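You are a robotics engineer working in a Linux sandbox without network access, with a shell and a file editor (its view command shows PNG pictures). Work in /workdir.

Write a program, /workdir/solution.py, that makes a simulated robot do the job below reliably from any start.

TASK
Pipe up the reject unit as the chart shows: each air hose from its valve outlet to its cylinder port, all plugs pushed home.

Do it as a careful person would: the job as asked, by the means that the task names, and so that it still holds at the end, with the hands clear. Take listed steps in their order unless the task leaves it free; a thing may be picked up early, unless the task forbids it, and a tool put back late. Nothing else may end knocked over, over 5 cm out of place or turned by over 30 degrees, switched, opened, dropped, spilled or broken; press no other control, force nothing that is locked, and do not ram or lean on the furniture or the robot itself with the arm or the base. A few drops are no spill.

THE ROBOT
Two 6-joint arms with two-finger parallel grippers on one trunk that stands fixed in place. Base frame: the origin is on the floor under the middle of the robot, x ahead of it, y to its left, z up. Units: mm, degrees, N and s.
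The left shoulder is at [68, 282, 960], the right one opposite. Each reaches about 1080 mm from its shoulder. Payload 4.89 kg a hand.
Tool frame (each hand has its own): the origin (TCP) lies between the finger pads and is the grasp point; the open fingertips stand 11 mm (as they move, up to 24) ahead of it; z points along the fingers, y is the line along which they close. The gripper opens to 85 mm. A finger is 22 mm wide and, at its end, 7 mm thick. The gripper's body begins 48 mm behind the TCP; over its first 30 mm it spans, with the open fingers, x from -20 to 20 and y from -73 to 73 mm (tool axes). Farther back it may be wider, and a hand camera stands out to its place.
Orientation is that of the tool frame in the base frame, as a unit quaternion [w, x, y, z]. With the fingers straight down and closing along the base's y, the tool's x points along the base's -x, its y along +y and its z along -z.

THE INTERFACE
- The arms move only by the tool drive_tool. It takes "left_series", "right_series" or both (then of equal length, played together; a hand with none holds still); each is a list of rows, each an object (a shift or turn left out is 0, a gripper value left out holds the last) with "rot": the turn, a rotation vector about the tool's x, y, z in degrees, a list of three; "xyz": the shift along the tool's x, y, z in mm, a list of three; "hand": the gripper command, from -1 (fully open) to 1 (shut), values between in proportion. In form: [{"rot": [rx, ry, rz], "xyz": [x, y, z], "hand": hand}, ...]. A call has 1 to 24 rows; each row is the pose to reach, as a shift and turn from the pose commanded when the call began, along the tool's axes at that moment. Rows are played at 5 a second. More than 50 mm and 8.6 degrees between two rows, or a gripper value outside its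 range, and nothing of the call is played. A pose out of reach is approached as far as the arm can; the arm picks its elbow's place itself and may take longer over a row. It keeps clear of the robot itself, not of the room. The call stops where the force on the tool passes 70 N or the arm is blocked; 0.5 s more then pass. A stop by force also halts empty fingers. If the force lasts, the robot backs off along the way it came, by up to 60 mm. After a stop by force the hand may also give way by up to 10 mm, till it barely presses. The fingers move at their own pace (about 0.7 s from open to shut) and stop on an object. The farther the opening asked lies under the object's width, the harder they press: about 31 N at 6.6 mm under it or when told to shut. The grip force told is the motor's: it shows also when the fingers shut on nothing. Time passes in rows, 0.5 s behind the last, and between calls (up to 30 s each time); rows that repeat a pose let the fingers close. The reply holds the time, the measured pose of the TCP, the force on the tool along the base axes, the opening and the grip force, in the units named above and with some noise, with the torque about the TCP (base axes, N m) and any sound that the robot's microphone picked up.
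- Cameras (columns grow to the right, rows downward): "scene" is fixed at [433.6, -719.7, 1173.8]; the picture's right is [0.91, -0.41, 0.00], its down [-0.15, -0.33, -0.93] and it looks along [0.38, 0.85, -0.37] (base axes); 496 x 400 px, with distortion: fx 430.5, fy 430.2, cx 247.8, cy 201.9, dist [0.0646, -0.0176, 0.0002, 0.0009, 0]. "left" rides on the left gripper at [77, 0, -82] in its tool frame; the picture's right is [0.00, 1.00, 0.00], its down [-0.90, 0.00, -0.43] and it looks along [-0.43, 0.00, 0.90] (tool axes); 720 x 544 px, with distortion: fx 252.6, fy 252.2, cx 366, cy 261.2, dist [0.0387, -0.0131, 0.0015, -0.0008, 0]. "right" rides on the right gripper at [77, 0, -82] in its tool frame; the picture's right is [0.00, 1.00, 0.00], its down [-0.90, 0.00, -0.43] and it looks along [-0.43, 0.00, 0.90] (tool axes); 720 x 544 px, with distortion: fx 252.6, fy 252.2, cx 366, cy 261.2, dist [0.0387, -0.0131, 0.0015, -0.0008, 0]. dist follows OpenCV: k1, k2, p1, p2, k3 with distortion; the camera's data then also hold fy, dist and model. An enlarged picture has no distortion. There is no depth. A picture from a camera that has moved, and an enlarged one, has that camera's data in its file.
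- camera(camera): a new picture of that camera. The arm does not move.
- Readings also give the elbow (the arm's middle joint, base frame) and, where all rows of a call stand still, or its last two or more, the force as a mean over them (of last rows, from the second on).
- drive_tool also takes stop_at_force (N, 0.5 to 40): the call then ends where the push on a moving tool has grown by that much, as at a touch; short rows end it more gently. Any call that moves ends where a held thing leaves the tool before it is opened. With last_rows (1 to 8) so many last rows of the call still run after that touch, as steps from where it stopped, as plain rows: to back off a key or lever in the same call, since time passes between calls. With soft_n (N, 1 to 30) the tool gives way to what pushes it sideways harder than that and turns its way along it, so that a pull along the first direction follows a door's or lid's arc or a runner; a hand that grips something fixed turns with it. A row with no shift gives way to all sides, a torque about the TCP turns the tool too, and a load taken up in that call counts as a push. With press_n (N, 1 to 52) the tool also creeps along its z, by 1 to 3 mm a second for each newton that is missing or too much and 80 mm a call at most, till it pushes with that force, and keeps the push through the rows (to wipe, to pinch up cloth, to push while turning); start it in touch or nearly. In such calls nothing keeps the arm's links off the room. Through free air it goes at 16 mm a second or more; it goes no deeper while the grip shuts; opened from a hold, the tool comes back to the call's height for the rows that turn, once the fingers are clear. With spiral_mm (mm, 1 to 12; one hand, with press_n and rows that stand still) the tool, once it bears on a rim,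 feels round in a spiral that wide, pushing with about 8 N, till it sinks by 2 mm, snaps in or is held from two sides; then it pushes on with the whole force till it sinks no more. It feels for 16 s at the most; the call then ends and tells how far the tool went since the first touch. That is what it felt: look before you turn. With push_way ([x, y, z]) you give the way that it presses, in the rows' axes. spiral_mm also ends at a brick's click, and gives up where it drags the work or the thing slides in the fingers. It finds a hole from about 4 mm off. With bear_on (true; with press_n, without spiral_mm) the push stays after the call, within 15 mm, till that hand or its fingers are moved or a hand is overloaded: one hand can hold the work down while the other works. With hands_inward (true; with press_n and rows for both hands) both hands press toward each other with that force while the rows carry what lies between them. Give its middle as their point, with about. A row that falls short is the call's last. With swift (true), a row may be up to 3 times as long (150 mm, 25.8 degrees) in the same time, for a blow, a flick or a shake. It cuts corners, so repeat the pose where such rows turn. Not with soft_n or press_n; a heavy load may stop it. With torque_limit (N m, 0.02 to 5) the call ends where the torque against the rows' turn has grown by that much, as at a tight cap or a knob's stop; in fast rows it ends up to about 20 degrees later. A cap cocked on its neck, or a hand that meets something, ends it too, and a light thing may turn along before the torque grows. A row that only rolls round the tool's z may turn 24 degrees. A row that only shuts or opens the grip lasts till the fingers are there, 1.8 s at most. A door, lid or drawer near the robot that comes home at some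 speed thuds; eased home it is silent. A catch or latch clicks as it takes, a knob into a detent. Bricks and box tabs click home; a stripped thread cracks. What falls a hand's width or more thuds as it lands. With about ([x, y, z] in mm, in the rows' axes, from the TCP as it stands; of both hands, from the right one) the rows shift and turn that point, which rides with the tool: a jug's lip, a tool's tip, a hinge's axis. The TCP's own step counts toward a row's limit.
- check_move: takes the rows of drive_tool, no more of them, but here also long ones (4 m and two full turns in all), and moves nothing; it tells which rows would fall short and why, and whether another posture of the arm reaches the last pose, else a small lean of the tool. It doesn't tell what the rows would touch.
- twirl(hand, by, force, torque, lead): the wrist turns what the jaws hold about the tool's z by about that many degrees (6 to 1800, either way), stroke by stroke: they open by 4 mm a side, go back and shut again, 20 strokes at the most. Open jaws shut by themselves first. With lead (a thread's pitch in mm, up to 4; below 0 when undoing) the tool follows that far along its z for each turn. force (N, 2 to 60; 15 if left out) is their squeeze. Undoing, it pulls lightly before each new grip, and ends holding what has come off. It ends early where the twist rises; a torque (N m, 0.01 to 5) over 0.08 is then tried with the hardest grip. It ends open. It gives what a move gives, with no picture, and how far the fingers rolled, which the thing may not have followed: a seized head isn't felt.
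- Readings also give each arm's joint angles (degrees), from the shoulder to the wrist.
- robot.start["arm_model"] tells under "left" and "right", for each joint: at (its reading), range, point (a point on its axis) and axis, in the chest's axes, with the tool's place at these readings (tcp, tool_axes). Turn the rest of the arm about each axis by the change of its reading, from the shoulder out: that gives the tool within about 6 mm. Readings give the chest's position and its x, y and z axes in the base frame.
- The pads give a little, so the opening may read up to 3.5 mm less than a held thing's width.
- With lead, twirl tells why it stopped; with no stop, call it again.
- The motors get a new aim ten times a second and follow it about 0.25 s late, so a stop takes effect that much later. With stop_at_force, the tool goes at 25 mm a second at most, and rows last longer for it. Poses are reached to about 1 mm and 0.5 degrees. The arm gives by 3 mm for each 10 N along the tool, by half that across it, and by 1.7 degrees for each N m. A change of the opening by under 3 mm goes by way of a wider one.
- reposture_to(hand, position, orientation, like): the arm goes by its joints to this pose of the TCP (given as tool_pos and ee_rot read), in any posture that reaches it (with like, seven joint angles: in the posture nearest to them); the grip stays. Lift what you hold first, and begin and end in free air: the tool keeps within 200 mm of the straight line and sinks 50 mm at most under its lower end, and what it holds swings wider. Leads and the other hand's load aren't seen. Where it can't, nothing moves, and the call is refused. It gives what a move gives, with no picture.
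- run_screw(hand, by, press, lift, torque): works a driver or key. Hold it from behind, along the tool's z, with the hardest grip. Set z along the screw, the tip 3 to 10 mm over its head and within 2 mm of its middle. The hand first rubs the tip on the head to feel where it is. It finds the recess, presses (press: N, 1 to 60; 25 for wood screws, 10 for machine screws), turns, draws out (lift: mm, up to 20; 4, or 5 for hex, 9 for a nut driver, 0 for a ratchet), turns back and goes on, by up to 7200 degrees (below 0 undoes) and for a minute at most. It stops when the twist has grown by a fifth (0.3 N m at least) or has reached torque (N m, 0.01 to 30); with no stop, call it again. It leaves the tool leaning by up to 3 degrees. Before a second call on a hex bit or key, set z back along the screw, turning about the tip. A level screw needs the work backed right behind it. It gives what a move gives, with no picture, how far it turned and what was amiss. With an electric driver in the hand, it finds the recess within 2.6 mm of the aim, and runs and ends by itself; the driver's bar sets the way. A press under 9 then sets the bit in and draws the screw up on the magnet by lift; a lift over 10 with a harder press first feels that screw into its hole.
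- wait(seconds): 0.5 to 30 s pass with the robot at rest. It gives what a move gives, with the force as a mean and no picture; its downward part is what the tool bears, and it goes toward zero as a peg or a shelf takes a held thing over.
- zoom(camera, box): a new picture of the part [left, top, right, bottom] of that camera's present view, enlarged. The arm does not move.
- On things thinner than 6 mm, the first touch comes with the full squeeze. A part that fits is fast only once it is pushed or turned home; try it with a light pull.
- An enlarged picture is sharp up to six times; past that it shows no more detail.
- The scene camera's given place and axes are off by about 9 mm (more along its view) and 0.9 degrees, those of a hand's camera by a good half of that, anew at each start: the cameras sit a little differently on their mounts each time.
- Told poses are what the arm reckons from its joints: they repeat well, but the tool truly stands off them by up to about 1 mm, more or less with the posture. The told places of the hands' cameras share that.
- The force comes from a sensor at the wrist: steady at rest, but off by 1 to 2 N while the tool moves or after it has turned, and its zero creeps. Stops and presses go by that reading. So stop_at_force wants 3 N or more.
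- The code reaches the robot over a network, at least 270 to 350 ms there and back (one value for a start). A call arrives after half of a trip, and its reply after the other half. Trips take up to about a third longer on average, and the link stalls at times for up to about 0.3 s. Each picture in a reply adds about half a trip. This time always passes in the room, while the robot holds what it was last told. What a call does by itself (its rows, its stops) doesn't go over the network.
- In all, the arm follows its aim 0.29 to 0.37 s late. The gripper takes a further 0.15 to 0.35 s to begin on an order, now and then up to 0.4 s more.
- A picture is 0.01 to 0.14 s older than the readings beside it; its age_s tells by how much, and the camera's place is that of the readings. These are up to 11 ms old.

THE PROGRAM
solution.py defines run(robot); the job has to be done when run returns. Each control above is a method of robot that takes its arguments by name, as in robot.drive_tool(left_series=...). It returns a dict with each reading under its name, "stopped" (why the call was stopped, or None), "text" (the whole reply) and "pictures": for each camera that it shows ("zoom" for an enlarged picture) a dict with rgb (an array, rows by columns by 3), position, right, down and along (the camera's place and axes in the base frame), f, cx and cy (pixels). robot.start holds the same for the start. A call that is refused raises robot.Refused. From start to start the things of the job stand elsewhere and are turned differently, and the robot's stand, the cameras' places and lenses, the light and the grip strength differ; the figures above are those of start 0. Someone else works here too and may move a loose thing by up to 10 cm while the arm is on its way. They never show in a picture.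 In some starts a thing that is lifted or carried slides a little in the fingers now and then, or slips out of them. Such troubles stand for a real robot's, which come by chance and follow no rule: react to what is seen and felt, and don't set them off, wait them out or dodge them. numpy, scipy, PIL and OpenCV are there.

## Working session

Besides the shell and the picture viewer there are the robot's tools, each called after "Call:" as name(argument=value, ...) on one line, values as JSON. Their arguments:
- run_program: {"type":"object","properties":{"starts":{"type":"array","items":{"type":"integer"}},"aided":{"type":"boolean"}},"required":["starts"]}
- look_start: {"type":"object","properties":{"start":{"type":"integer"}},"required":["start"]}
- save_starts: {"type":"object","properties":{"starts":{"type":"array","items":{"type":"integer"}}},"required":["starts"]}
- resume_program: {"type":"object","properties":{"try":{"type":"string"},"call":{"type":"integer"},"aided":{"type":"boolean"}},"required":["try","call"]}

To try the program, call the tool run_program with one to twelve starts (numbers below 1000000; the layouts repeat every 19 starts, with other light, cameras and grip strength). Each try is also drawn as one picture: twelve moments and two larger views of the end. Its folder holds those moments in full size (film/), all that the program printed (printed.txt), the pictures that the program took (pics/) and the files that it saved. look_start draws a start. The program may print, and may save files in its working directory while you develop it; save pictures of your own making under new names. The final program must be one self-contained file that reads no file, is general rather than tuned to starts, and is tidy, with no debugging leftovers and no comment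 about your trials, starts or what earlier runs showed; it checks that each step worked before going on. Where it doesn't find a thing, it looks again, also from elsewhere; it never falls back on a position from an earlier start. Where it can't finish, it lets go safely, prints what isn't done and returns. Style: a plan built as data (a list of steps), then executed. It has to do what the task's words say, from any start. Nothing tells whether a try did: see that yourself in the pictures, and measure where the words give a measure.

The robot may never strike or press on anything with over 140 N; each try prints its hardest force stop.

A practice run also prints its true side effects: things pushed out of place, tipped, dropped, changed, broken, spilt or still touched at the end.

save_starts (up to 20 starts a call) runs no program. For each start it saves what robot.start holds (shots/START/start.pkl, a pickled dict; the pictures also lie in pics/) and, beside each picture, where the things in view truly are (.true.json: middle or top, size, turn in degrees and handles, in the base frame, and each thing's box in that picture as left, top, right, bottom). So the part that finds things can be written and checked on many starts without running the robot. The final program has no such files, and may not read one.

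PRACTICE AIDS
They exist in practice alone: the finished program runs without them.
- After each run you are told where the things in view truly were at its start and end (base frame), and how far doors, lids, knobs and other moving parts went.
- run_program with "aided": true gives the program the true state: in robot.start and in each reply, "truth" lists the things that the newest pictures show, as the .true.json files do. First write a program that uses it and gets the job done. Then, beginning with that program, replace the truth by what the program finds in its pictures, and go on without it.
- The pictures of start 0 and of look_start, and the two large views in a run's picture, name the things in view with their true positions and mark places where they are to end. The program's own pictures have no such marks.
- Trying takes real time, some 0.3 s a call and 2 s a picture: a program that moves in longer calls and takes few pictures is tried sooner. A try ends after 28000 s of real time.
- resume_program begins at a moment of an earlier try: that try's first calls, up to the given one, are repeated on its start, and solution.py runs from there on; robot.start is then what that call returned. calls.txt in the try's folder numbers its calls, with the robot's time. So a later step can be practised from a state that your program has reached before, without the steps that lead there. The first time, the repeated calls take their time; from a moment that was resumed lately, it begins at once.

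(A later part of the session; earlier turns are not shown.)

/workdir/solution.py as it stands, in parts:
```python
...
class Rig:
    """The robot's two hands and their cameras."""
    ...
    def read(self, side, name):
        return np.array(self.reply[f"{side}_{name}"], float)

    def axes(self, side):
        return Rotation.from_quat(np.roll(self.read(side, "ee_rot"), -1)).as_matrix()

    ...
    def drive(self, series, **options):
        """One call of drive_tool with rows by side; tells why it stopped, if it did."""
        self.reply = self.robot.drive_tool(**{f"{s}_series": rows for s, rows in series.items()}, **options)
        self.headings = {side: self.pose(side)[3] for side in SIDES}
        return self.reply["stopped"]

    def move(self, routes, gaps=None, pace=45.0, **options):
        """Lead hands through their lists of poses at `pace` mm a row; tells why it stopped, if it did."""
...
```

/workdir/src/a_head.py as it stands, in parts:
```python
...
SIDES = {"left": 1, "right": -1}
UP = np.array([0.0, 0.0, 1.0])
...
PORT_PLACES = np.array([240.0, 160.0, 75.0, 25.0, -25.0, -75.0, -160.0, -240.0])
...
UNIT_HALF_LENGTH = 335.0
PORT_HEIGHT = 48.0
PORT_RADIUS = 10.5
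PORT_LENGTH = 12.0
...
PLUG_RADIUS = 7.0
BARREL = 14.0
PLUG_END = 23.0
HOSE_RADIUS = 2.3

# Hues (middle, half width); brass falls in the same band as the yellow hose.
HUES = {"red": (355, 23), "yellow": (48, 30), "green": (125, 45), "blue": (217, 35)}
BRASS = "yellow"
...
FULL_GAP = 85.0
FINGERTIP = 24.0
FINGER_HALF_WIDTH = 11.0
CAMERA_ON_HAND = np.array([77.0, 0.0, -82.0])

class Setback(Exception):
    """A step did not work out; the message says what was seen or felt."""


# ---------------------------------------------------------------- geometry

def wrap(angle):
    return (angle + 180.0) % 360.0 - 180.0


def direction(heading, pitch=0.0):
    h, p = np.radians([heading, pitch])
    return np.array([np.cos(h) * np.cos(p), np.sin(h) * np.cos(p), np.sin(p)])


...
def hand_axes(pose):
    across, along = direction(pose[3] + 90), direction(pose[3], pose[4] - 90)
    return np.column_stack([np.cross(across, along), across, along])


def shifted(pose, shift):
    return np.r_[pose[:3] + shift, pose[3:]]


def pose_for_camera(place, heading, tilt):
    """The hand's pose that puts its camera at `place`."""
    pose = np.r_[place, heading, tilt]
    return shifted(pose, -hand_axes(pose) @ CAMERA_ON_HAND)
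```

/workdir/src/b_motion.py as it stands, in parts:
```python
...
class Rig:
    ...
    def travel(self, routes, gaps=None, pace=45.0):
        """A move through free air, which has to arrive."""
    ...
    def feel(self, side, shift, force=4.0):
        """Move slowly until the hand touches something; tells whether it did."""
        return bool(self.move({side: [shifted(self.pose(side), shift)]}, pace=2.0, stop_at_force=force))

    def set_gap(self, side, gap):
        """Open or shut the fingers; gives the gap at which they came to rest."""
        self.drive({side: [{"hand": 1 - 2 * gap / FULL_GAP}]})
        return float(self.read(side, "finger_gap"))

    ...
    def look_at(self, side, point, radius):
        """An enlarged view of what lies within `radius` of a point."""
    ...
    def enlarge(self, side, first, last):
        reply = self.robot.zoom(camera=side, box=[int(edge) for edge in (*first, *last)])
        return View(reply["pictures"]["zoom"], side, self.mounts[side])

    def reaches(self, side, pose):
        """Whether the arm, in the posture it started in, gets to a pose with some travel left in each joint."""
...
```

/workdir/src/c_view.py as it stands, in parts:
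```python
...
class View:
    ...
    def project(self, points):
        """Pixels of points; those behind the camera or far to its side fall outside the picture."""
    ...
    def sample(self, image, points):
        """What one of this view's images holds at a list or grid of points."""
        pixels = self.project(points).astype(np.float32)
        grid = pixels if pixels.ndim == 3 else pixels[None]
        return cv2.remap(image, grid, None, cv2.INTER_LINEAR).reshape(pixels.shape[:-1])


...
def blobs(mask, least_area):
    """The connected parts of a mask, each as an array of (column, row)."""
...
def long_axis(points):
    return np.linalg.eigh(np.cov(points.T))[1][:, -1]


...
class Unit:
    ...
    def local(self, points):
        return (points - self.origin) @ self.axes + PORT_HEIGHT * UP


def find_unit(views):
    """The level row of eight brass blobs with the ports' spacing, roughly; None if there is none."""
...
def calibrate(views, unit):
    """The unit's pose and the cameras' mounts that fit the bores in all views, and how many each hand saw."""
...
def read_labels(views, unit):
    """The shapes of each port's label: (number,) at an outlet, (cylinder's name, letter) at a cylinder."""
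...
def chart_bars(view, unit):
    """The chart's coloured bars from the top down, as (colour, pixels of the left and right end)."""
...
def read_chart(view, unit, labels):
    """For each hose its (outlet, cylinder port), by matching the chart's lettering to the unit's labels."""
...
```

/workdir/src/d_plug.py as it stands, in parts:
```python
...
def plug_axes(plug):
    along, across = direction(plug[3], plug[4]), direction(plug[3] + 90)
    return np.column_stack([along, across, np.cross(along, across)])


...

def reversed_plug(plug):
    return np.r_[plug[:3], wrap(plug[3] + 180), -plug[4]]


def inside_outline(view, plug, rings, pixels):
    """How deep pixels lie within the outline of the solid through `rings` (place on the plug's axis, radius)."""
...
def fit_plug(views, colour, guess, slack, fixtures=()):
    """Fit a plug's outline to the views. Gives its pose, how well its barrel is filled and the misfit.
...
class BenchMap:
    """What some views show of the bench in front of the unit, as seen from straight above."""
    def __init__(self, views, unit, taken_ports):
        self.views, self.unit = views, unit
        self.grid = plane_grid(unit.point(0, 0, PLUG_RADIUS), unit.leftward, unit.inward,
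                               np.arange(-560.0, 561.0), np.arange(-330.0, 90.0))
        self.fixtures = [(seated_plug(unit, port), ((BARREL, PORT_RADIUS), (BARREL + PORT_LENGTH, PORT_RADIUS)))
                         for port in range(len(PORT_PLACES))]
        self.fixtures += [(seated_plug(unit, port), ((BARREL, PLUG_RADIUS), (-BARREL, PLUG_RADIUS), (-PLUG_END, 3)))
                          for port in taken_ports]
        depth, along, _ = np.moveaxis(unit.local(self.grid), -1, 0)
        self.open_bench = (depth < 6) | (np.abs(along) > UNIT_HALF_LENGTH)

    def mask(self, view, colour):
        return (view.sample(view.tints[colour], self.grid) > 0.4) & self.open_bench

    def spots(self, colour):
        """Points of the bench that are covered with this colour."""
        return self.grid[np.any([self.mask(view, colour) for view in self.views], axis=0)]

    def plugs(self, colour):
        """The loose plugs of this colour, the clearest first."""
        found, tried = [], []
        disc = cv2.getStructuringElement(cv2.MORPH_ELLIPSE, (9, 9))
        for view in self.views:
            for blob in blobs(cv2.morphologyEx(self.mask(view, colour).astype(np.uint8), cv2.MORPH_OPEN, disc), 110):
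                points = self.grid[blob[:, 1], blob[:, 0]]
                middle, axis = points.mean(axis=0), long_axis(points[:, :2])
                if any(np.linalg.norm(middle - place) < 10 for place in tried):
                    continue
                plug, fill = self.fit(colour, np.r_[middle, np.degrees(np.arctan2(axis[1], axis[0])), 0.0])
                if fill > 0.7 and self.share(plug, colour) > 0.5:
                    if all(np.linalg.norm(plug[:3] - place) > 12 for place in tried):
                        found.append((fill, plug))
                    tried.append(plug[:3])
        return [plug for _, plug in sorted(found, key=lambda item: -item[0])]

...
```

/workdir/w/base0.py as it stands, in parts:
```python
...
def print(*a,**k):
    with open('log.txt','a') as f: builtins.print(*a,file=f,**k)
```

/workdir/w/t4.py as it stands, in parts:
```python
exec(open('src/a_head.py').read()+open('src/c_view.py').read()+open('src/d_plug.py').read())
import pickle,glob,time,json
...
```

```bash
cd /workdir; python3 - <<'EOF'
s=open('src/d_plug.py').read()
old=s[s.index('    def mask(self, view, colour):'):s.index('    def plugs(self, colour):')]
new='''    def spots(self, colours):
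        """Points of the bench that are covered with any of these colours."""
        return self.grid[np.any([masks[colour] for masks in self.masks for colour in colours], axis=0)]

    def clutter(self, pose, rings):
        """Coloured points near a plug or a piece of hose that are no part of it."""
        found = []
        for view, masks in zip(self.views, self.masks):
            points = self.grid[np.any(list(masks.values()), axis=0)]
            points = points[np.linalg.norm(points - pose[:3], axis=1) < 60]
            found.append(points[inside_outline(view, pose, rings, view.project(points)) < 0])
        return np.vstack(found)

'''
s=s.replace(old,new)
s=s.replace('''        self.open_bench = (depth < 6) | (np.abs(along) > UNIT_HALF_LENGTH)
''','''        open_bench = (depth < 6) | (np.abs(along) > UNIT_HALF_LENGTH)
        self.masks = [{colour: (view.sample(tint, self.grid) > 0.4) & open_bench for colour, tint in view.tints.items()}
                      for view in views]
''')
s=s.replace('''        for view in self.views:
            for blob in blobs(cv2.morphologyEx(self.mask(view, colour).astype''','''        for masks in self.masks:
            for blob in blobs(cv2.morphologyEx(masks[colour].astype''')
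s=s.replace('''def reversed_plug(plug):
    return np.r_[plug[:3], wrap(plug[3] + 180), -plug[4]]


''','')
s+='''    def stretches(self, colour):
        """Short straight pieces of this colour's hose, posed like plugs."""
        points = self.spots([colour])
        tree, found = cKDTree(points), []
        for point in points[np.unique(np.round(points[:, :2] / 10), axis=0, return_index=True)[1]]:
            near = points[tree.query_ball_point(point, 12)]
            if len(near) > 50:
                middle, axis = near.mean(axis=0), long_axis(near[:, :2])
                if np.std((near - middle)[:, :2] @ (-axis[1], axis[0])) < 2.2:
                    found.append(np.r_[middle, np.degrees(np.arctan2(axis[1], axis[0])), 0.0])
        return found

'''
open('src/d_plug.py','w').write(s)
EOF
cat > src/e_grip.py <<'EOF'

# ---------------------------------------------------------------- grips

@dataclass
class Grip:
    """A hand's pose round a plug or a piece of hose; once the fingers are shut, how the hand holds it."""
    side: str
    pose: np.ndarray
    target: np.ndarray
    gap: float
    merit: float

    @property
    def backwards(self):
        return abs(wrap(self.target[3] - self.pose[3])) > 90

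    def pose_for(self, place, heading):
        """The pose of a hand with this heading that holds the thing level at `place`."""
        pitch = -self.target[4] if self.backwards else self.target[4]
        pose = np.r_[place, heading, self.pose[4] - pitch]
        return shifted(pose, -hand_axes(pose) @ ((self.target[:3] - self.pose[:3]) @ hand_axes(self.pose)))

    def target_at(self, pose):
        """Where the held thing is with the hand at `pose`."""
        change = hand_axes(pose) @ hand_axes(self.pose).T
        way = change @ direction(*self.target[3:])
        return np.r_[pose[:3] + change @ (self.target[:3] - self.pose[:3]),
                     np.degrees(np.arctan2(way[1], way[0])), np.degrees(np.arcsin(way[2]))]


def pose_on_bench(place, bench, heading, tilt):
    """The hand's pose with the fingertips on either side of `place` and just touching the bench."""
    pose = np.r_[place[:2], bench + FINGER_HALF_WIDTH * np.sin(np.radians(tilt)), heading, tilt]
    return shifted(pose, -FINGERTIP * hand_axes(pose)[:, 2])


def hand_shell(gap):
    """Points on the outside of the fingers, their links, the gripper's body and the camera, in tool axes."""
    half = gap / 2
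    levels = (-150, -85, -66, -33, -22, -16, -6, 19, FINGERTIP)
    outer_links = ((45, 38, 12, 11, 11, 11, 11, 11, 11),
                   (45, 66, 66, half + 32, half + 32, half + 23, half + 17, half + 14, half + 8))
    inner_links = ((45, 38, 20, 20, 20, 16, 11, 11, 11), (45, 38, 38) + (half + 14,) * 5 + (half + 8,))
    run = np.linspace(-1, 1, 15)
    rim = np.array([(a, b) for a in (-1, 1) for b in run] + [(a, b) for a in run[::3] for b in (-1, 1)])
    shell = [np.column_stack([rim * (np.interp(z, levels, xs), np.interp(z, levels, ys)), np.full(len(rim), z)])
             for z in np.arange(FINGERTIP, -150, -5.0) for xs, ys in (outer_links, inner_links)]
    camera = CAMERA_ON_HAND + (5, 0, -10) + np.array(list(itertools.product((-1, -0.5, 0, 0.5, 1), repeat=3))) * 26
    return np.vstack([*shell, camera])


SHELLS = {gap: hand_shell(gap) for gap in APPROACH_GAPS}


def room_from_unit(unit, taken_ports, pose, gap):
    """How far a hand that comes straight down to this pose stays from the unit and the plugs in it."""
    boxes = [((PORT_LENGTH, -300, -50), (90, 300, 88)), ((PORT_LENGTH + 4, -255, -50), (90, 255, 115)),
             ((4, -UNIT_HALF_LENGTH, -50), (90, UNIT_HALF_LENGTH, 12)), ((110, -330, -50), (400, 330, 280))]
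    for port, along in enumerate(PORT_PLACES):
        front = -45 if port in taken_ports else 0
        boxes.append(((front, along - PORT_RADIUS, -50), (20, along + PORT_RADIUS, PORT_HEIGHT + PORT_RADIUS)))
    points = unit.local(pose[:3] + SHELLS[gap] @ hand_axes(pose).T)
    return min(np.linalg.norm(points - np.clip(points, low, high), axis=1).min() for low, high in boxes)


def room_from_clutter(clutter, target, gap):
    """How far the fingertips and the space between them stay from these points; below zero, how many are in."""
    offsets = np.abs((clutter - target[:3]) @ plug_axes(target))[:, :2]
    distances = np.linalg.norm(np.maximum(offsets - (FINGER_HALF_WIDTH + 1, gap / 2 + 7), 0), axis=1)
    return min(distances.min(initial=10.0), 10.0) - np.sum(distances == 0) / 5


def pose_above(unit, target, heading):
    """The hand's pose from which its camera looks straight down on a thing on the bench."""
    return pose_for_camera(np.r_[target[:2], unit.bench + 235], heading, 10.0)


def hand_headings(heading):
    """The ways for the wrist to get to a heading, the shorter first."""
    heading = wrap(heading)
    return [heading, heading - np.copysign(360, heading)] if abs(heading) > 130 else [heading]

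EOF
cat > src/f_job.py <<'EOF'

# ---------------------------------------------------------------- the job

class Job:
    """What is known of the bench, and the actions that the plan's steps call."""

    def __init__(self, robot):
        self.rig = Rig(robot)
        self.unit = None
        self.chart = {}
        self.seated = {}
        self.misses = {colour: 0 for colour in HUES}
        self.bench_felt = {side: [] for side in SIDES}

    # ---- getting about

    def bench(self, side):
        """The bench's height as this hand reckons it."""
        return float(np.median([self.unit.bench, *self.bench_felt[side], *self.bench_felt[side]]))

    def parked(self, side):
        return np.r_[self.unit.point(-230, 480 * SIDES[side], 320), self.unit.heading, 0.0]

    def route_over(self, side, pose):
        """A way to a pose that keeps over the unit and the hoses."""
        here, clear = self.rig.pose(side), self.unit.bench + CLEAR_HEIGHT
        return [shifted(end, UP * (clear - end[2])) for end in (here, pose) if end[2] < clear] + [pose]

    def go(self, side, pose, gap):
        """Take one empty hand to a pose and the other out of its way."""
        other = next(name for name in SIDES if name != side)
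        self.rig.travel({side: self.route_over(side, pose), other: self.route_over(other, self.parked(other))},
                        {side: gap})

    def place_cameras(self, depth, along, height, heading, tilt):
        """Put the left camera at this place before the unit and the right one at its mirror image."""
        self.rig.travel({side: self.route_over(side, pose_for_camera(self.unit.point(depth, along * sign, height),
                                                                     self.unit.heading + heading * sign, tilt))
                         for side, sign in SIDES.items()}, dict.fromkeys(SIDES, FULL_GAP))

    def clear_hands(self, attempt):
        self.rig.travel({side: self.route_over(side, shifted(self.parked(side), 20 * attempt * UP)) for side in SIDES})

    # ---- looking

    def locate_unit(self, attempt):
        """Find the row of ports from afar, then measure it and the cameras' mounts from close by."""
        rig = self.rig
        ahead, aside, heading, tilt = SEARCH_LOOKS[attempt % len(SEARCH_LOOKS)]
        height = rig.robot.start["chest position"][2] + 130
        rig.travel({side: [pose_for_camera([ahead, aside * sign, height], heading * sign, tilt)]
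                    for side, sign in SIDES.items()}, dict.fromkeys(SIDES, FULL_GAP))
        views = [rig.enlarge(side, (110, 0), (610, 378)) for side in SIDES]
        self.unit = find_unit(views)
        if self.unit is None:
            raise Setback("the row of ports is not in sight")
        for look in MEASURING_LOOKS:
            self.place_cameras(*look)
            views += [rig.look(side) for side in SIDES]
        unit, mounts, bores = calibrate(views, self.unit)
        note("unit", unit.origin, unit.heading, mounts, bores)  #DEV
        if min(bores.values()) < 10:
            raise Setback("too few of the ports' bores were seen")
        self.unit, rig.mounts = unit, mounts

    def study_chart(self, attempt):
        """Read the labels on the unit, then the chart behind it."""
        rig, unit = self.rig, self.unit
        self.place_cameras(-220, 135, 170 + 25 * attempt, 0, 50)
        labels = read_labels({side: rig.look_at(side, unit.point(15, 135 * sign, 60), 115)
                              for side, sign in SIDES.items()}, unit)
        side, depth, along, height = CHART_LOOKS[attempt % len(CHART_LOOKS)]
        self.go(side, pose_for_camera(unit.point(depth, along, height), unit.heading, 42), FULL_GAP)
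        whole = rig.look(side)
        ends = np.vstack([ends for _, ends in chart_bars(whole, unit)])
        margin = np.ptp(ends, axis=0) * (0.95, 0.4)
        first, last = (np.clip(corner, 0, whole.size) for corner in (ends.min(0) - margin, ends.max(0) + margin))
        self.chart = read_chart(rig.enlarge(side, first, last), unit, labels)
        note("chart", self.chart)  #DEV

    def survey(self, colour, wanted):
        """A map of the bench and a hose's loose plugs on it, looking from elsewhere while some are missing."""
        best = None
        for look in BENCH_LOOKS:
            self.place_cameras(*look)
            bench = BenchMap([self.rig.look(side) for side in SIDES], self.unit, self.seated)
            plugs = bench.plugs(colour)[:wanted]
            note("survey", colour, [np.r_[self.unit.local(p[:3])[:2], p[3]].round(0) for p in plugs], truth(colour, self.unit))  #DEV
            if best is None or len(plugs) > len(best[1]):
                best = bench, plugs
            if plugs:
                break
        return best

    # ---- picking up

    def grips(self, bench, target, outline, sides=tuple(SIDES)):
        """The grips on a plug or a piece of hose that touch nothing else, the best first."""
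        clutter, found = bench.clutter(target, outline), []
        rooms = {gap: room_from_clutter(clutter, target, gap) for gap in APPROACH_GAPS}
        for side, swing, (tilt, cost) in itertools.product(sides, (0, 180), GRIP_TILTS.items()):
            for heading in hand_headings(target[3] + swing):
                pose = pose_on_bench(target[:3] - direction(heading), self.bench(side), heading, tilt)
                options = [(rooms[gap] + min(room, 12) / 2 + 0.6 * gap, gap) for gap in APPROACH_GAPS
                           if rooms[gap] > -1 and (room := room_from_unit(self.unit, self.seated, pose, gap)) > 2]
                on_the_way = (pose, shifted(pose, 130 * UP), pose_above(self.unit, target, heading))
                if options and all(self.rig.reaches(side, place) for place in on_the_way):
                    merit, gap = max(options)
                    own_half = SIDES[side] * (target[1] - 100 * direction(heading)[1])
                    found.append(Grip(side, pose, target, gap, merit - cost + np.clip(own_half, -100, 100) / 30))
                    break
        return sorted(found, key=lambda grip: -grip.merit)

    def free_ports(self, colour):
        return [port for port in self.chart[colour] if port not in self.seated]

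    def before_port(self, grip, port, distance=STAND_OFF):
        """The hand's pose with the held plug's pin this far in front of a port."""
        return grip.pose_for(self.unit.ports[port] - (PLUG_END + distance) * self.unit.inward, self.unit.heading)

    def ports_for(self, grip, colour):
        """The hose's free ports into which a plug in this grip can be pushed."""
        if grip.backwards or grip.pose[4] < 10:
            return []
        return [port for port in self.free_ports(colour)
                if self.rig.reaches(grip.side, self.before_port(grip, port, -25))
                and SIDES[grip.side] * PORT_PLACES[port] > -100]

    def best_grip(self, grips, colour):
        """The best of these grips, by far preferring one that can go straight on to a port."""
        return max(grips, default=None,
                   key=lambda grip: grip.merit + 30 * bool(self.ports_for(grip, colour)) - 10 * grip.backwards)

    def look_down(self, grip):
        """Bring the grip's hand over its target, and map what lies there."""
        self.go(grip.side, pose_above(self.unit, grip.target, grip.pose[3]), grip.gap)
        return BenchMap([self.rig.look_at(grip.side, grip.target[:3], 75)], self.unit, self.seated)

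    def pick_plug(self, rough, colour):
        """Look at a plug from close by and take it; gives the grip on it."""
        rig, side = self.rig, rough.side
        close = self.look_down(rough)
        plugs = [plug for plug in close.plugs(colour) if np.linalg.norm(plug[:2] - rough.target[:2]) < 22]
        if not plugs:
            raise Setback("the plug is no longer where it was seen")
        grip = self.best_grip(self.grips(close, plugs[0], PLUG_OUTLINE, [side]), colour)
        if grip is None:
            raise Blocked("there is no room for the fingers round the plug")
        rig.travel({side: self.route_over(side, shifted(grip.pose, 45 * UP))}, {side: grip.gap})
        near = rig.look_at(side, grip.target[:3], 45)
        plug, _, _ = fit_plug([*close.views, near], colour, grip.target, np.array([5, 5, 5, 10, 5]), close.fixtures)
        _, fill, _ = fit_plug([near], colour, plug, np.full(5, 1e-3), close.fixtures)
        note("pick", side, "tilt", grip.pose[4], "gap", grip.gap, "merit", round(grip.merit, 1), "fill", round(fill, 2), "top", versus(colour, grip.target), "both", versus(colour, plug))  #DEV
        if fill < 0.7 or np.linalg.norm(plug[:2] - grip.target[:2]) > 4:
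            raise Setback("the plug moved while the hand came down")
        raised = plug[2] - self.unit.bench - PLUG_RADIUS
        self.close_on(grip, raised if raised > 3.5 else 0.0, (2 * PLUG_RADIUS - 2, 2 * PLUG_RADIUS + 1.5))
        return grip

    def close_on(self, grip, raised, widths):
        """Lower the fingers round a thing that lies `raised` over the bench and shut them on it."""
        rig, side = self.rig, grip.side
        floor = grip.pose[2] + raised
        rig.travel({side: [shifted(grip.pose, (raised + 16) * UP)]}, pace=15)
        touched = rig.feel(side, -(16 if raised else 20) * UP)
        early = rig.pose(side)[2] - floor
        note("touch", touched, round(early, 1), "raised", round(raised, 1))  #DEV
        if early > 3.2:
            raise Blocked("the fingers came down on something")
        if touched and not raised:
            self.bench_felt[side].append(self.bench(side) + early)
        if touched:
            rig.move({side: [shifted(grip.pose, (raised + early + 0.8) * UP)]})
        gap = rig.set_gap(side, 0)
        note("gap", gap, rig.read(side, "grip_force"))  #DEV
        if not widths[0] < gap < widths[1]:
            rig.set_gap(side, grip.gap)
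            raise Blocked(f"the fingers shut to {gap:.1f} mm")
        grip.pose = rig.pose(side)
        across = direction(grip.pose[3] + 90)
        place = grip.target[:3] - across * ((grip.target[:3] - grip.pose[:3]) @ across)
        grip.target = np.r_[place[:2], self.bench(side) + raised + PLUG_RADIUS,
                            grip.pose[3] + 180 * grip.backwards, 0.0]
        self.held = grip

    def release(self):
        """Open the fingers and draw them up and away."""
        side, self.held = self.held.side, None
        self.rig.set_gap(side, 26)
        pose = self.rig.pose(side)
        self.rig.travel({side: [shifted(pose, -45 * hand_axes(pose)[:, 2])]}, pace=20)

    # ---- carrying

    def clear_places(self, bench, colour, places):
        """For places (depth, along), how far each is from the other hoses and the seated plugs."""
        others = bench.spots([name for name in HUES if name != colour])
        taken = [self.unit.point(depth, PORT_PLACES[port], PLUG_RADIUS) for port in self.seated for depth in (-30, -60)]
        obstacles = np.vstack([others, *taken, self.unit.point(1000, 0, 0)])
        return cKDTree(obstacles).query([self.unit.point(*place, PLUG_RADIUS) for place in places])[0]

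    def choose_landing(self, bench, grip, colour):
        """The port for a hose's first plug, and the place along the unit where its other plug is to lie."""
        options = []
        for port in self.ports_for(grip, colour):
            here, there = PORT_PLACES[port], PORT_PLACES[next(p for p in self.chart[colour] if p != port)]
            for spread in range(110, 211, 10):
                along = here + np.sign(there - here) * spread
                if self.rig.reaches(grip.side, grip.pose_for(self.unit.point(-100, along, HANG), self.unit.heading)):
                    rooms = self.clear_places(bench, colour, [(depth, along) for depth in range(-130, -49, 20)])
                    options.append((np.minimum(rooms, 55).mean() - abs(spread - 165) / 8, port, along))
        note("landing", max(options, default=None))  #DEV
        return max(options)[1:] if options else None

    def carry_hose(self, grip, port, along):
        """Lift the whole hose by one plug, lay the other plug down at `along` and go on to the port."""
        unit, side = self.unit, grip.side
        depth, start, _ = unit.local(grip.target[:3])

        def at(*place):
            return grip.pose_for(unit.point(*place), unit.heading)

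        lifted = grip.pose_for(unit.point(np.clip(depth, -160, -100), start, HANG), grip.pose[3] / 2)
        way_up = [shifted(grip.pose, 130 * UP)] + [lifted] * self.rig.reaches(side, lifted)
        self.rig.travel({side: [*way_up, at(-100, along, HANG)]}, pace=25)
        snap("hanging")  #DEV
        self.rig.travel({side: [at(-100, along, 235), at(-75, PORT_PLACES[port], 160),
                                at(-45, PORT_PLACES[port], 70), self.before_port(grip, port)]}, pace=18)

    def carry_plug(self, grip, pose):
        """Take the held thing to a pose, just over the hoses and well before the unit."""
        ends = []
        for end in (self.rig.pose(grip.side), pose):
            depth, _, height = self.unit.local(end[:3])
            over = shifted(end, max(CARRY_HEIGHT - height, 0) * UP)
            ends.append([over, shifted(over, min(-85 - depth, 0) * self.unit.inward)])
        self.rig.travel({grip.side: [*ends[0], *ends[1][::-1], pose]}, pace=20)

    def set_down(self, pose):
        """Carry the held thing over a pose, lower it till it rests on the bench and let go."""
        self.carry_plug(self.held, shifted(pose, 14 * UP))
        self.rig.feel(self.held.side, -20 * UP)
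        self.release()

    def lay_ready(self, bench, colour):
        """Lay the held plug on a clear place near a free port of its hose, pointing at the unit."""
        grip, unit = self.held, self.unit
        goals = PORT_PLACES[self.free_ports(colour)]
        anchors = [PORT_PLACES[port] for port in self.chart[colour] if port in self.seated]
        places = [(depth, along) for depth in (-90, -120, -150) for along in range(-300, 301, 15)
                  if all(np.hypot(depth, along - anchor) < 270 for anchor in anchors)]
        here = unit.local(self.rig.pose(grip.side)[:3])[1]
        merits = [min(room, 50) - np.abs(goals - along).min() / 6 - abs(along - here) / 20
                  for room, (_, along) in zip(self.clear_places(bench, colour, places), places)]
        heading = unit.heading + (np.copysign(110, grip.pose[3]) if grip.backwards else 0)
        for index in np.argsort(merits)[::-1]:
            pose = grip.pose_for(unit.point(*places[index], PLUG_RADIUS), heading)
            if self.rig.reaches(grip.side, pose) and room_from_unit(unit, self.seated, pose, max(APPROACH_GAPS)) > 8:
                note("lay", places[index], heading)  #DEV
                return self.set_down(pose)
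        raise Setback("there is no clear place for the plug")

    # ---- plugging in

    def measure_hold(self, grip, colour):
        """See how the plug sits in the fingers now."""
        pose = self.rig.pose(grip.side)
        guess = grip.target_at(pose)
        view = self.rig.look_at(grip.side, guess[:3], 38)
        fixtures = BenchMap([], self.unit, self.seated).fixtures
        plug, fill, _ = fit_plug([view], colour, guess, np.array([5, 1, 5, 2, 10]), fixtures)
        note("hold fill", round(fill, 2), "reckoned", versus(colour, guess), "seen", versus(colour, plug))  #DEV
        return plug

    def holds_fast(self, side):
        """Whether the held plug stays where it is under a light pull."""
        rig, inward = self.rig, self.unit.inward
        before, force = rig.pose(side), rig.read(side, "force")
        back = {"xyz": (-2.5 * inward @ rig.axes(side)).tolist()}
        rig.drive({side: [back] * 3})
        gave, pull = (before[:3] - rig.pose(side)[:3]) @ inward, (rig.read(side, "force") - force) @ inward
        rig.drive({side: [{"xyz": [-shift for shift in back["xyz"]]}]})
        note("pull", round(gave, 1), round(pull, 1))  #DEV
        return gave < 1.4 and pull > 3

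    def push_home(self, grip, port, colour):
        """Feel the held plug into a port, push it until it snaps in, and try it with a light pull."""
        rig, side, inward = self.rig, grip.side, self.unit.inward
        for spiral in (5, 8):
            self.measure_hold(grip, colour)
            rig.travel({side: [self.before_port(grip, port)]}, pace=10)
            rig.feel(side, (STAND_OFF + 14) * inward)
            snapped = "snap" in str(rig.reply.get("heard"))
            note("felt", self.unit.local(grip.target_at(rig.pose(side))[:3]) - (-BARREL, PORT_PLACES[port], 48), rig.reply.get("heard"))  #DEV
            search = {} if snapped else {"spiral_mm": spiral}
            rig.drive({side: [{"xyz": [0, 0, 0]}] * 3}, press_n=PUSH, push_way=(inward @ rig.axes(side)).tolist(), **search)
            snapped |= "snap" in str(rig.reply.get("heard"))
            note("pushed", self.unit.local(grip.target_at(rig.pose(side))[:3]) - (-BARREL, PORT_PLACES[port], 48), rig.reply.get("heard"), rig.reply["stopped"], rig.read(side, "force"))  #DEV
            if self.holds_fast(side):
                self.seated[port] = colour
                return self.release()
            rig.travel({side: [shifted(rig.pose(side), -(STAND_OFF + 2) * inward)]}, pace=5)
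        raise Setback("the plug did not snap into its port")

    def connect(self, attempt, colour, count):
        """See to it that `count` of a hose's plugs are home."""
        for _ in range(4):
            free = self.free_ports(colour)
            if len(free) <= 2 - count:
                return
            bench, plugs = self.survey(colour, len(free))
            rough = self.best_grip([grip for plug in plugs for grip in self.grips(bench, plug, PLUG_OUTLINE)], colour)
            if rough is None:
                raise Blocked("no plug of it lies free")
            grip = self.pick_plug(rough, colour)
            self.measure_hold(grip, colour)
            ports = self.ports_for(grip, colour)
            if len(free) == 2 and (landing := self.choose_landing(bench, grip, colour)):
                self.carry_hose(grip, *landing)
                self.push_home(grip, landing[0], colour)
            elif len(free) == 1 and ports:
                self.carry_plug(grip, self.before_port(grip, ports[0]))
                self.push_home(grip, ports[0], colour)
            else:
                self.lay_ready(bench, colour)
        raise Setback("the plug could not be brought to its port")

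    def recover(self):
        """After a setback: lay down what is still held, and get the fingers off the bench."""
        if self.held and self.rig.read(self.held.side, "finger_gap") > 2:
            pose = self.rig.pose(self.held.side)
            depth, along, _ = self.unit.local(pose[:3])
            self.set_down(self.held.pose_for(self.unit.point(min(depth, -100), along, PLUG_RADIUS), pose[3]))
        elif self.held:
            self.release()

EOF
cat > src/g_plan.py <<'EOF'

def run(robot):
    job = Job(robot)
    job.held = None
    job.locate_unit(0)
    job.study_chart(0)
    todo = [(c, n) for c in ("red", "green", "yellow", "blue") for n in (1, 2)]
    for k in range(16):
        if not todo:
            break
        c, n = todo.pop(0)
        try:
            job.connect(0, c, n)
        except Setback as e:
            note("SETBACK", c, n, e)
            job.recover()
            todo.insert(len(todo) if isinstance(e, Blocked) else 0, (c, n))
    job.place_cameras(*BENCH_LOOKS[0])
    [job.rig.look(s) for s in SIDES]
    job.clear_hands(0)
    note("END", job.seated, [truth(c, job.unit) for c in HUES])
EOF
python3 - <<'EOF'
s=open('/workdir/src/a_head.py').read()
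s=s.replace('''

class Setback(Exception):
    """A step did not work out; the message says what was seen or felt."""
''','''APPROACH_GAPS = (28.0, 20.0)
GRIP_TILTS = {25.0: 0.0, 35.0: 2.0, 15.0: 2.0, 0.0: 4.0}  # with what each takes off a grip's merit

# Heights over the bench: of an empty hand under way, of a hand that carries a plug, of a plug whose hose hangs free.
CLEAR_HEIGHT = 150.0
CARRY_HEIGHT = 100.0
HANG = 340.0
STAND_OFF = 12.0
PUSH = 18.0

# Where the cameras look from: (x, y, heading, tilt) while the unit is not yet found,
# then (depth, along, height, heading, tilt) before the unit, and (hand, depth, along, height) for the chart.
SEARCH_LOOKS = ((520, 140, 0, 30), (600, 160, 0, 35), (450, 220, 0, 22), (520, 240, 25, 30))
MEASURING_LOOKS = ((-150, 250, 180, -40, 25), (-140, 130, 210, 40, 15), (-180, 140, 150, 0, 42))
BENCH_LOOKS = ((-150, 140, 290, 0, 0), (-210, 280, 330, 0, 0), (-90, 190, 260, 0, 5))
CHART_LOOKS = (("left", -60, 0, 400), ("right", -60, 0, 400), ("left", -110, 70, 450), ("right", -110, -70, 450))


class Setback(Exception):
    """A step did not work out; the message says what was seen or felt."""


class Blocked(Setback):
    """A step cannot be done while something else lies in the way."""
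''')
s=s.replace('HOSE_RADIUS = 2.3\n','HOSE_RADIUS = 2.3\nPLUG_OUTLINE = ((18, 9.5), (-17, 9.5), (-42, 7))  # rings (place, radius) round all that belongs to a plug\nHOSE_OUTLINE = ((30, 6.5), (-30, 6.5))\n')
open('/workdir/src/a_head.py','w').write(s)
EOF
cat > src/z_dev.py <<'EOF'

import glob, time, traceback
np.set_printoptions(precision=1, suppress=True, linewidth=250)
_S = {"t": 0.0, "n": 0, "truth": {}, "robot": None}
def note(*a):
    pics = sorted(glob.glob("pics/*.png"))
    with open("log.txt", "a") as f:
        print("[%d t%.0f p%s]" % (_S["n"], _S["t"], pics[-1][5:8] if pics else ""), *[str(x).replace("array", "").replace("np.float64", "") for x in a], file=f)
def _plugs(colour):
    return [t for t in _S["truth"].get(colour, [])]
def truth(colour, unit):
    return "T" + " ".join("(%.0f %.0f %.0f h%.0f t%d)" % (*unit.local(np.array(t["centre"])), wrap(t["yaw"] + 90), t["tilt"]) for t in _plugs(colour))
def versus(colour, plug):
    T = _plugs(colour)
    if not T: return "(%.1f %.1f %.1f h%.1f p%.1f)" % tuple(plug)
    t = min(T, key=lambda t: np.linalg.norm(t["centre"] - plug[:3]))
    return "(%.1f %.1f %.1f h%.0f p%.0f/%d)" % (*((plug[:3] - t["centre"]) @ plug_axes(plug)), wrap(plug[3] - t["yaw"] - 90), plug[4], t["tilt"] - 90)
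def snap(tag):
    if SNAP: _S["robot"].camera(camera="scene")
SNAP = False
class _Proxy:
    def __init__(s, r): s._r = r; s.start = r.start; s.Refused = r.Refused
    def __getattr__(s, name):
        def call(**kw):
            _S["n"] += 1
            r = getattr(s._r, name)(**kw)
            _S["t"] = r.get("time_s", _S["t"])
            if r.get("pictures") and r.get("truth"):
                for c in HUES:
                    T = [t for t in r["truth"] if t["name"] == c + " hose plug"]
                    if T: _S["truth"][c] = T
            if name == "drive_tool":
                F = max(np.linalg.norm(r[k + "_force"]) for k in SIDES)
                if F > 12 or (r.get("heard") and "snap" not in str(r["heard"])) or (r["stopped"] and not ({"stop_at_force", "press_n"} & set(kw))):
                    note("!!", "F%.0f" % F, r.get("heard"), r["stopped"])
            return r
        return call
_run = run
def run(robot):
    _S["robot"] = _Proxy(robot); t = time.time()
    _run(_S["robot"])
    note("real", round(time.time() - t), "cpu", round(time.process_time()))
EOF
cat > w/build.py <<'EOF'
import sys,re
s=''.join(open(f'/workdir/src/{n}.py').read() for n in ['a_head','c_view','d_plug','b_motion','e_grip','f_job','g_plan'])
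if sys.argv[1:2]==['final']:
    s=''.join(l for l in s.splitlines(True) if '#DEV' not in l)
else:
    s+=open('/workdir/src/z_dev.py').read()
    for extra in sys.argv[1:]: s+=open(extra).read()
open('/workdir/solution.py','w').write(s)
compile(s,'solution.py','exec')
EOF
python3 w/build.py
```

```text
(no output)
```

Call:
run_program(starts=[0], aided=true)

```text
start 0: the program ran to its end; ended at 318 s after 147 calls; force stops 0; side effects: none; picture: runs/008_start0/film.png
truly, at the start (base frame, mm): red air hose middle [779.0, 389.0, 743.0]; red hose plug middle [794.0, 274.0, 747.0], turned -162.0 degrees; red hose plug middle [836.0, 288.0, 747.0], turned -162.0 degrees; yellow air hose middle [689.0, 189.0, 743.0]; yellow hose plug middle [725.0, 79.0, 747.0], turned -151.0 degrees; yellow hose plug middle [763.0, 100.0, 747.0], turned -151.0 degrees; blue air hose middle [807.0, -234.0, 743.0]; blue hose plug middle [798.0, -118.0, 747.0], turned -7.0 degrees; blue hose plug middle [842.0, -123.0, 747.0], turned -7.0 degrees; green air hose middle [673.0, -290.0, 743.0]; green hose plug middle [689.0, -175.0, 747.0], turned -19.0 degrees; green hose plug middle [731.0, -190.0, 747.0], turned -19.0 degrees
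truly, at the end (base frame, mm): red air hose middle [745.0, 207.0, 764.0]; red hose plug middle [850.0, 125.0, 788.0], turned -90.0 degrees; red hose plug middle [850.0, 290.0, 788.0], turned -90.0 degrees; yellow air hose middle [742.0, 78.0, 752.0]; yellow hose plug middle [850.0, 75.0, 788.0], turned -90.0 degrees; yellow hose plug middle [829.0, 14.0, 747.0], turned -142.0 degrees; blue air hose middle [817.0, -233.0, 743.0]; blue hose plug middle [829.0, -119.0, 747.0], turned -9.0 degrees; blue hose plug middle [843.0, -123.0, 747.0], turned -5.0 degrees; green air hose middle [733.0, -210.0, 752.0]; green hose plug middle [848.0, -190.0, 787.0], turned -90.0 degrees; green hose plug middle [809.0, -152.0, 747.0], turned -32.0 degrees
```

```bash
cd /workdir; d=$(ls -d runs/* | tail -1); cut -c1-260 $d/log.txt
```

```text
[12 t15 p014] unit [863.   49.5 787.7] -0.16551611919064818 {'left': ([-2.5,  0.7,  7.7,  0.3, -0.6,  0.1]), 'right': ([-3.4,  2.9,  1.5,  0.1, -0.3,  0.1])} {'left': 21, 'right': 20}
[18 t22 p021] likeness [1.  1.  1.  0.9] [0.3 0.4 0.5 0.3]
[18 t22 p021] likeness [0.9 0.9 1.  0.9] [0.6 0.6 0.7 0.6]
[18 t22 p021] chart {'red': (2, 0), 'yellow': (3, 6), 'blue': (4, 1), 'green': (5, 7)}
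[21 t27 p025] survey red [([-70., 226., -72.]), ([-28., 239., -72.])] T(-70 224 7 h-72 t90) (-28 238 7 h-72 t90)
[25 t39 p031] pick left tilt 25.0 gap 28.0 merit 36.1 fill 0.99 top (-0.4 0.5 -0.3 h-0 p0/0) both (-0.4 0.5 -1.0 h0 p6/0)
[27 t44 p031] touch True 0.0 raised 0.0
[29 t47 p031] gap 14.0 31.0
[30 t47 p037] hold fill 0.86 reckoned (-0.4 0.3 -0.3 h0 p-0/0) seen (-3.7 0.6 -2.2 h-0 p44/0)
[30 t47 p037] landing ((36.72130054282329), 2, (285.0))
[34 t61 p043] hold fill 0.98 reckoned (-1.0 -0.2 0.4 h-0 p-0/0) seen (2.5 0.2 4.5 h-3 p48/0)
[36 t66 p043] felt [-7.2  0.3  0. ] None
[37 t70 p043] pushed [ 0.4  0.3 -0.2] snap stopped in row 3 (left hand): it sank and bears again, or is held from two sides; the commanded pose is now the measured one [-1.5  0.2  0.3]
[39 t73 p043] pull 0.2 7.9
[44 t80 p055] survey red [([-12., 219.,  14.])] T(-13 75 48 h0 t90) (-13 219 7 h13 t90)
[48 t93 p060] pick left tilt 25.0 gap 28.0 merit 27.0 fill 0.99 top (0.2 0.1 -0.3 h0 p-0/0) both (0.5 0.1 -0.4 h0 p5/0)
[50 t99 p060] touch True 0.3 raised 0.0
[52 t101 p060] gap 13.7 30.7
[53 t101 p067] hold fill 0.88 reckoned (0.2 0.4 -0.3 h0 p0/0) seen (-1.1 0.5 -5.5 h1 p37/0)
[55 t106 p069] hold fill 0.98 reckoned (-0.5 -0.4 -0.3 h0 p-0/0) seen (1.9 0.3 3.5 h3 p39/0)
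[57 t111 p069] felt [-7.4  0.6  0.1] None
[58 t125 p069] pushed [ 0.4  0.4 -0.2] snap stopped in row 3 (left hand): it sank and bears again, or is held from two sides; the commanded pose is now the measured one [-1.4 -0.3 -0.3]
[60 t128 p069] pull 0.1 8.9
[65 t136 p082] survey green [([-174., -227.,   71.]), ([-132., -242.,   71.])] T(-173 -225 7 h71 t90) (-131 -240 7 h71 t90)
[69 t147 p087] pick right tilt 25.0 gap 28.0 merit 36.1 fill 0.95 top (-0.1 0.8 -0.3 h-0 p-0/0) both (0.2 0.5 -0.7 h-0 p3/0)
[71 t153 p087] touch True -0.1 raised 0.0
[73 t156 p087] gap 14.0 31.1
[74 t156 p093] hold fill 0.93 reckoned (0.2 -0.0 -0.4 h-0 p-0/0) seen (7.9 0.6 -6.7 h-0 p9/0)
[74 t156 p093] landing ((54.375), 7, (-70.0))
[78 t170 p098] hold fill 0.95 reckoned (-0.1 0.6 0.1 h-1 p-0/0) seen (5.1 0.1 -6.4 h-2 p38/0)
[80 t175 p098] felt [-4.9  0.5 -0. ] None
[81 t193 p098] pushed [-0.2  1.2 -1.6] None None [-4.   8.2 -2.8]
[83 t195 p098] pull 0.2 7.2
[88 t203 p110] survey green [([ -55., -204.,   59.])] T(-14 -240 47 h0 t93) (-53 -202 7 h58 t90)
[88 t203 p110] SETBACK green 2 no plug of it lies free
[91 t208 p113] survey yellow [([-138.,   27.,  -49.]), ([-101.,   50.,  -55.])] T(-138 26 7 h-50 t90) (-100 49 7 h-55 t90)
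[95 t220 p118] pick left tilt 25.0 gap 28.0 merit 36.1 fill 0.99 top (-0.6 0.9 -0.3 h0 p-0/0) both (-0.5 0.8 -0.6 h0 p6/0)
[97 t226 p118] touch True 0.1 raised 0.0
[99 t228 p118] gap 14.0 30.6
[100 t228 p124] hold fill 0.86 reckoned (-0.5 -0.6 -0.2 h-1 p0/0) seen (-3.8 0.4 -0.4 h0 p54/0)
[100 t228 p124] landing ((50.625), 3, (-105.0))
[103 t240 p128] hold fill 0.99 reckoned (-0.9 -0.4 -0.3 h-0 p0/0) seen (1.8 0.2 7.1 h2 p51/0)
[105 t245 p128] felt [-7.9  0.1 -0.2] None
[106 t250 p128] pushed [ 0.6  0.2 -0.1] snap stopped in row 3 (left hand): it sank and bears again, or is held from two sides; the commanded pose is now the measured one [-2.1 -0.1 -0.5]
[108 t252 p128] pull 0.2 8.7
[113 t259 p139] survey yellow [([-35., -36., -53.])] T(-13 25 48 h0 t90) (-34 -36 7 h-52 t90)
[113 t259 p139] SETBACK yellow 2 no plug of it lies free
[116 t267 p143] survey blue [([ -29., -179.,  155.])] T(-33 -169 7 h81 t90) (-19 -173 7 h85 t90)
[116 t267 p143] SETBACK blue 1 no plug of it lies free
[119 t270 p146] survey blue [([ -29., -179.,  155.])] T(-33 -169 7 h81 t90) (-19 -173 7 h85 t90)
[119 t270 p146] SETBACK blue 2 no plug of it lies free
[122 t274 p149] survey green [([ -55., -204.,   59.])] T(-14 -240 47 h0 t93) (-53 -202 7 h58 t90)
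[122 t274 p149] SETBACK green 2 no plug of it lies free
[125 t279 p152] survey yellow [([-35., -36., -53.])] T(-13 25 48 h0 t90) (-34 -36 7 h-52 t90)
[125 t279 p152] SETBACK yellow 2 no plug of it lies free
[128 t286 p156] survey blue [([ -29., -179.,  157.])] T(-33 -169 7 h81 t90) (-19 -173 7 h85 t90)
[128 t286 p156] SETBACK blue 1 no plug of it lies free
[131 t289 p159] survey blue [([ -29., -179.,  156.])] T(-33 -169 7 h81 t90) (-19 -173 7 h85 t90)
[131 t289 p159] SETBACK blue 2 no plug of it lies free
[134 t292 p162] survey green [([ -55., -204.,   59.])] T(-14 -240 47 h0 t93) (-53 -202 7 h58 t90)
[134 t292 p162] SETBACK green 2 no plug of it lies free
[137 t297 p165] survey yellow [([-35., -36., -53.])] T(-13 25 48 h0 t90) (-34 -36 7 h-52 t90)
[137 t297 p165] SETBACK yellow 2 no plug of it lies free
[140 t306 p169] survey blue [([ -29., -179.,  155.])] T(-33 -169 7 h81 t90) (-19 -173 7 h85 t90)
[140 t306 p169] SETBACK blue 1 no plug of it lies free
[143 t309 p172] survey blue [([ -29., -179.,  153.])] T(-33 -169 7 h81 t90) (-19 -173 7 h85 t90)
[143 t309 p172] SETBACK blue 2 no plug of it lies free
[147 t318 p175] END {2: 'red', 0: 'red', 7: 'green', 3: 'yellow'} ['T(-13 75 48 h0 t90) (-14 240 48 h0 t90)', 'T(-13 25 48 h0 t90) (-34 -36 7 h-52 t90)', 'T(-14 -240 47 h0 t93) (-53 -202 7 h58 t90)', 'T(-33 -169 7 h81 t90) (-19 -173 7 h85 t90)']
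[147 t318 p175] real 713 cpu 56
```

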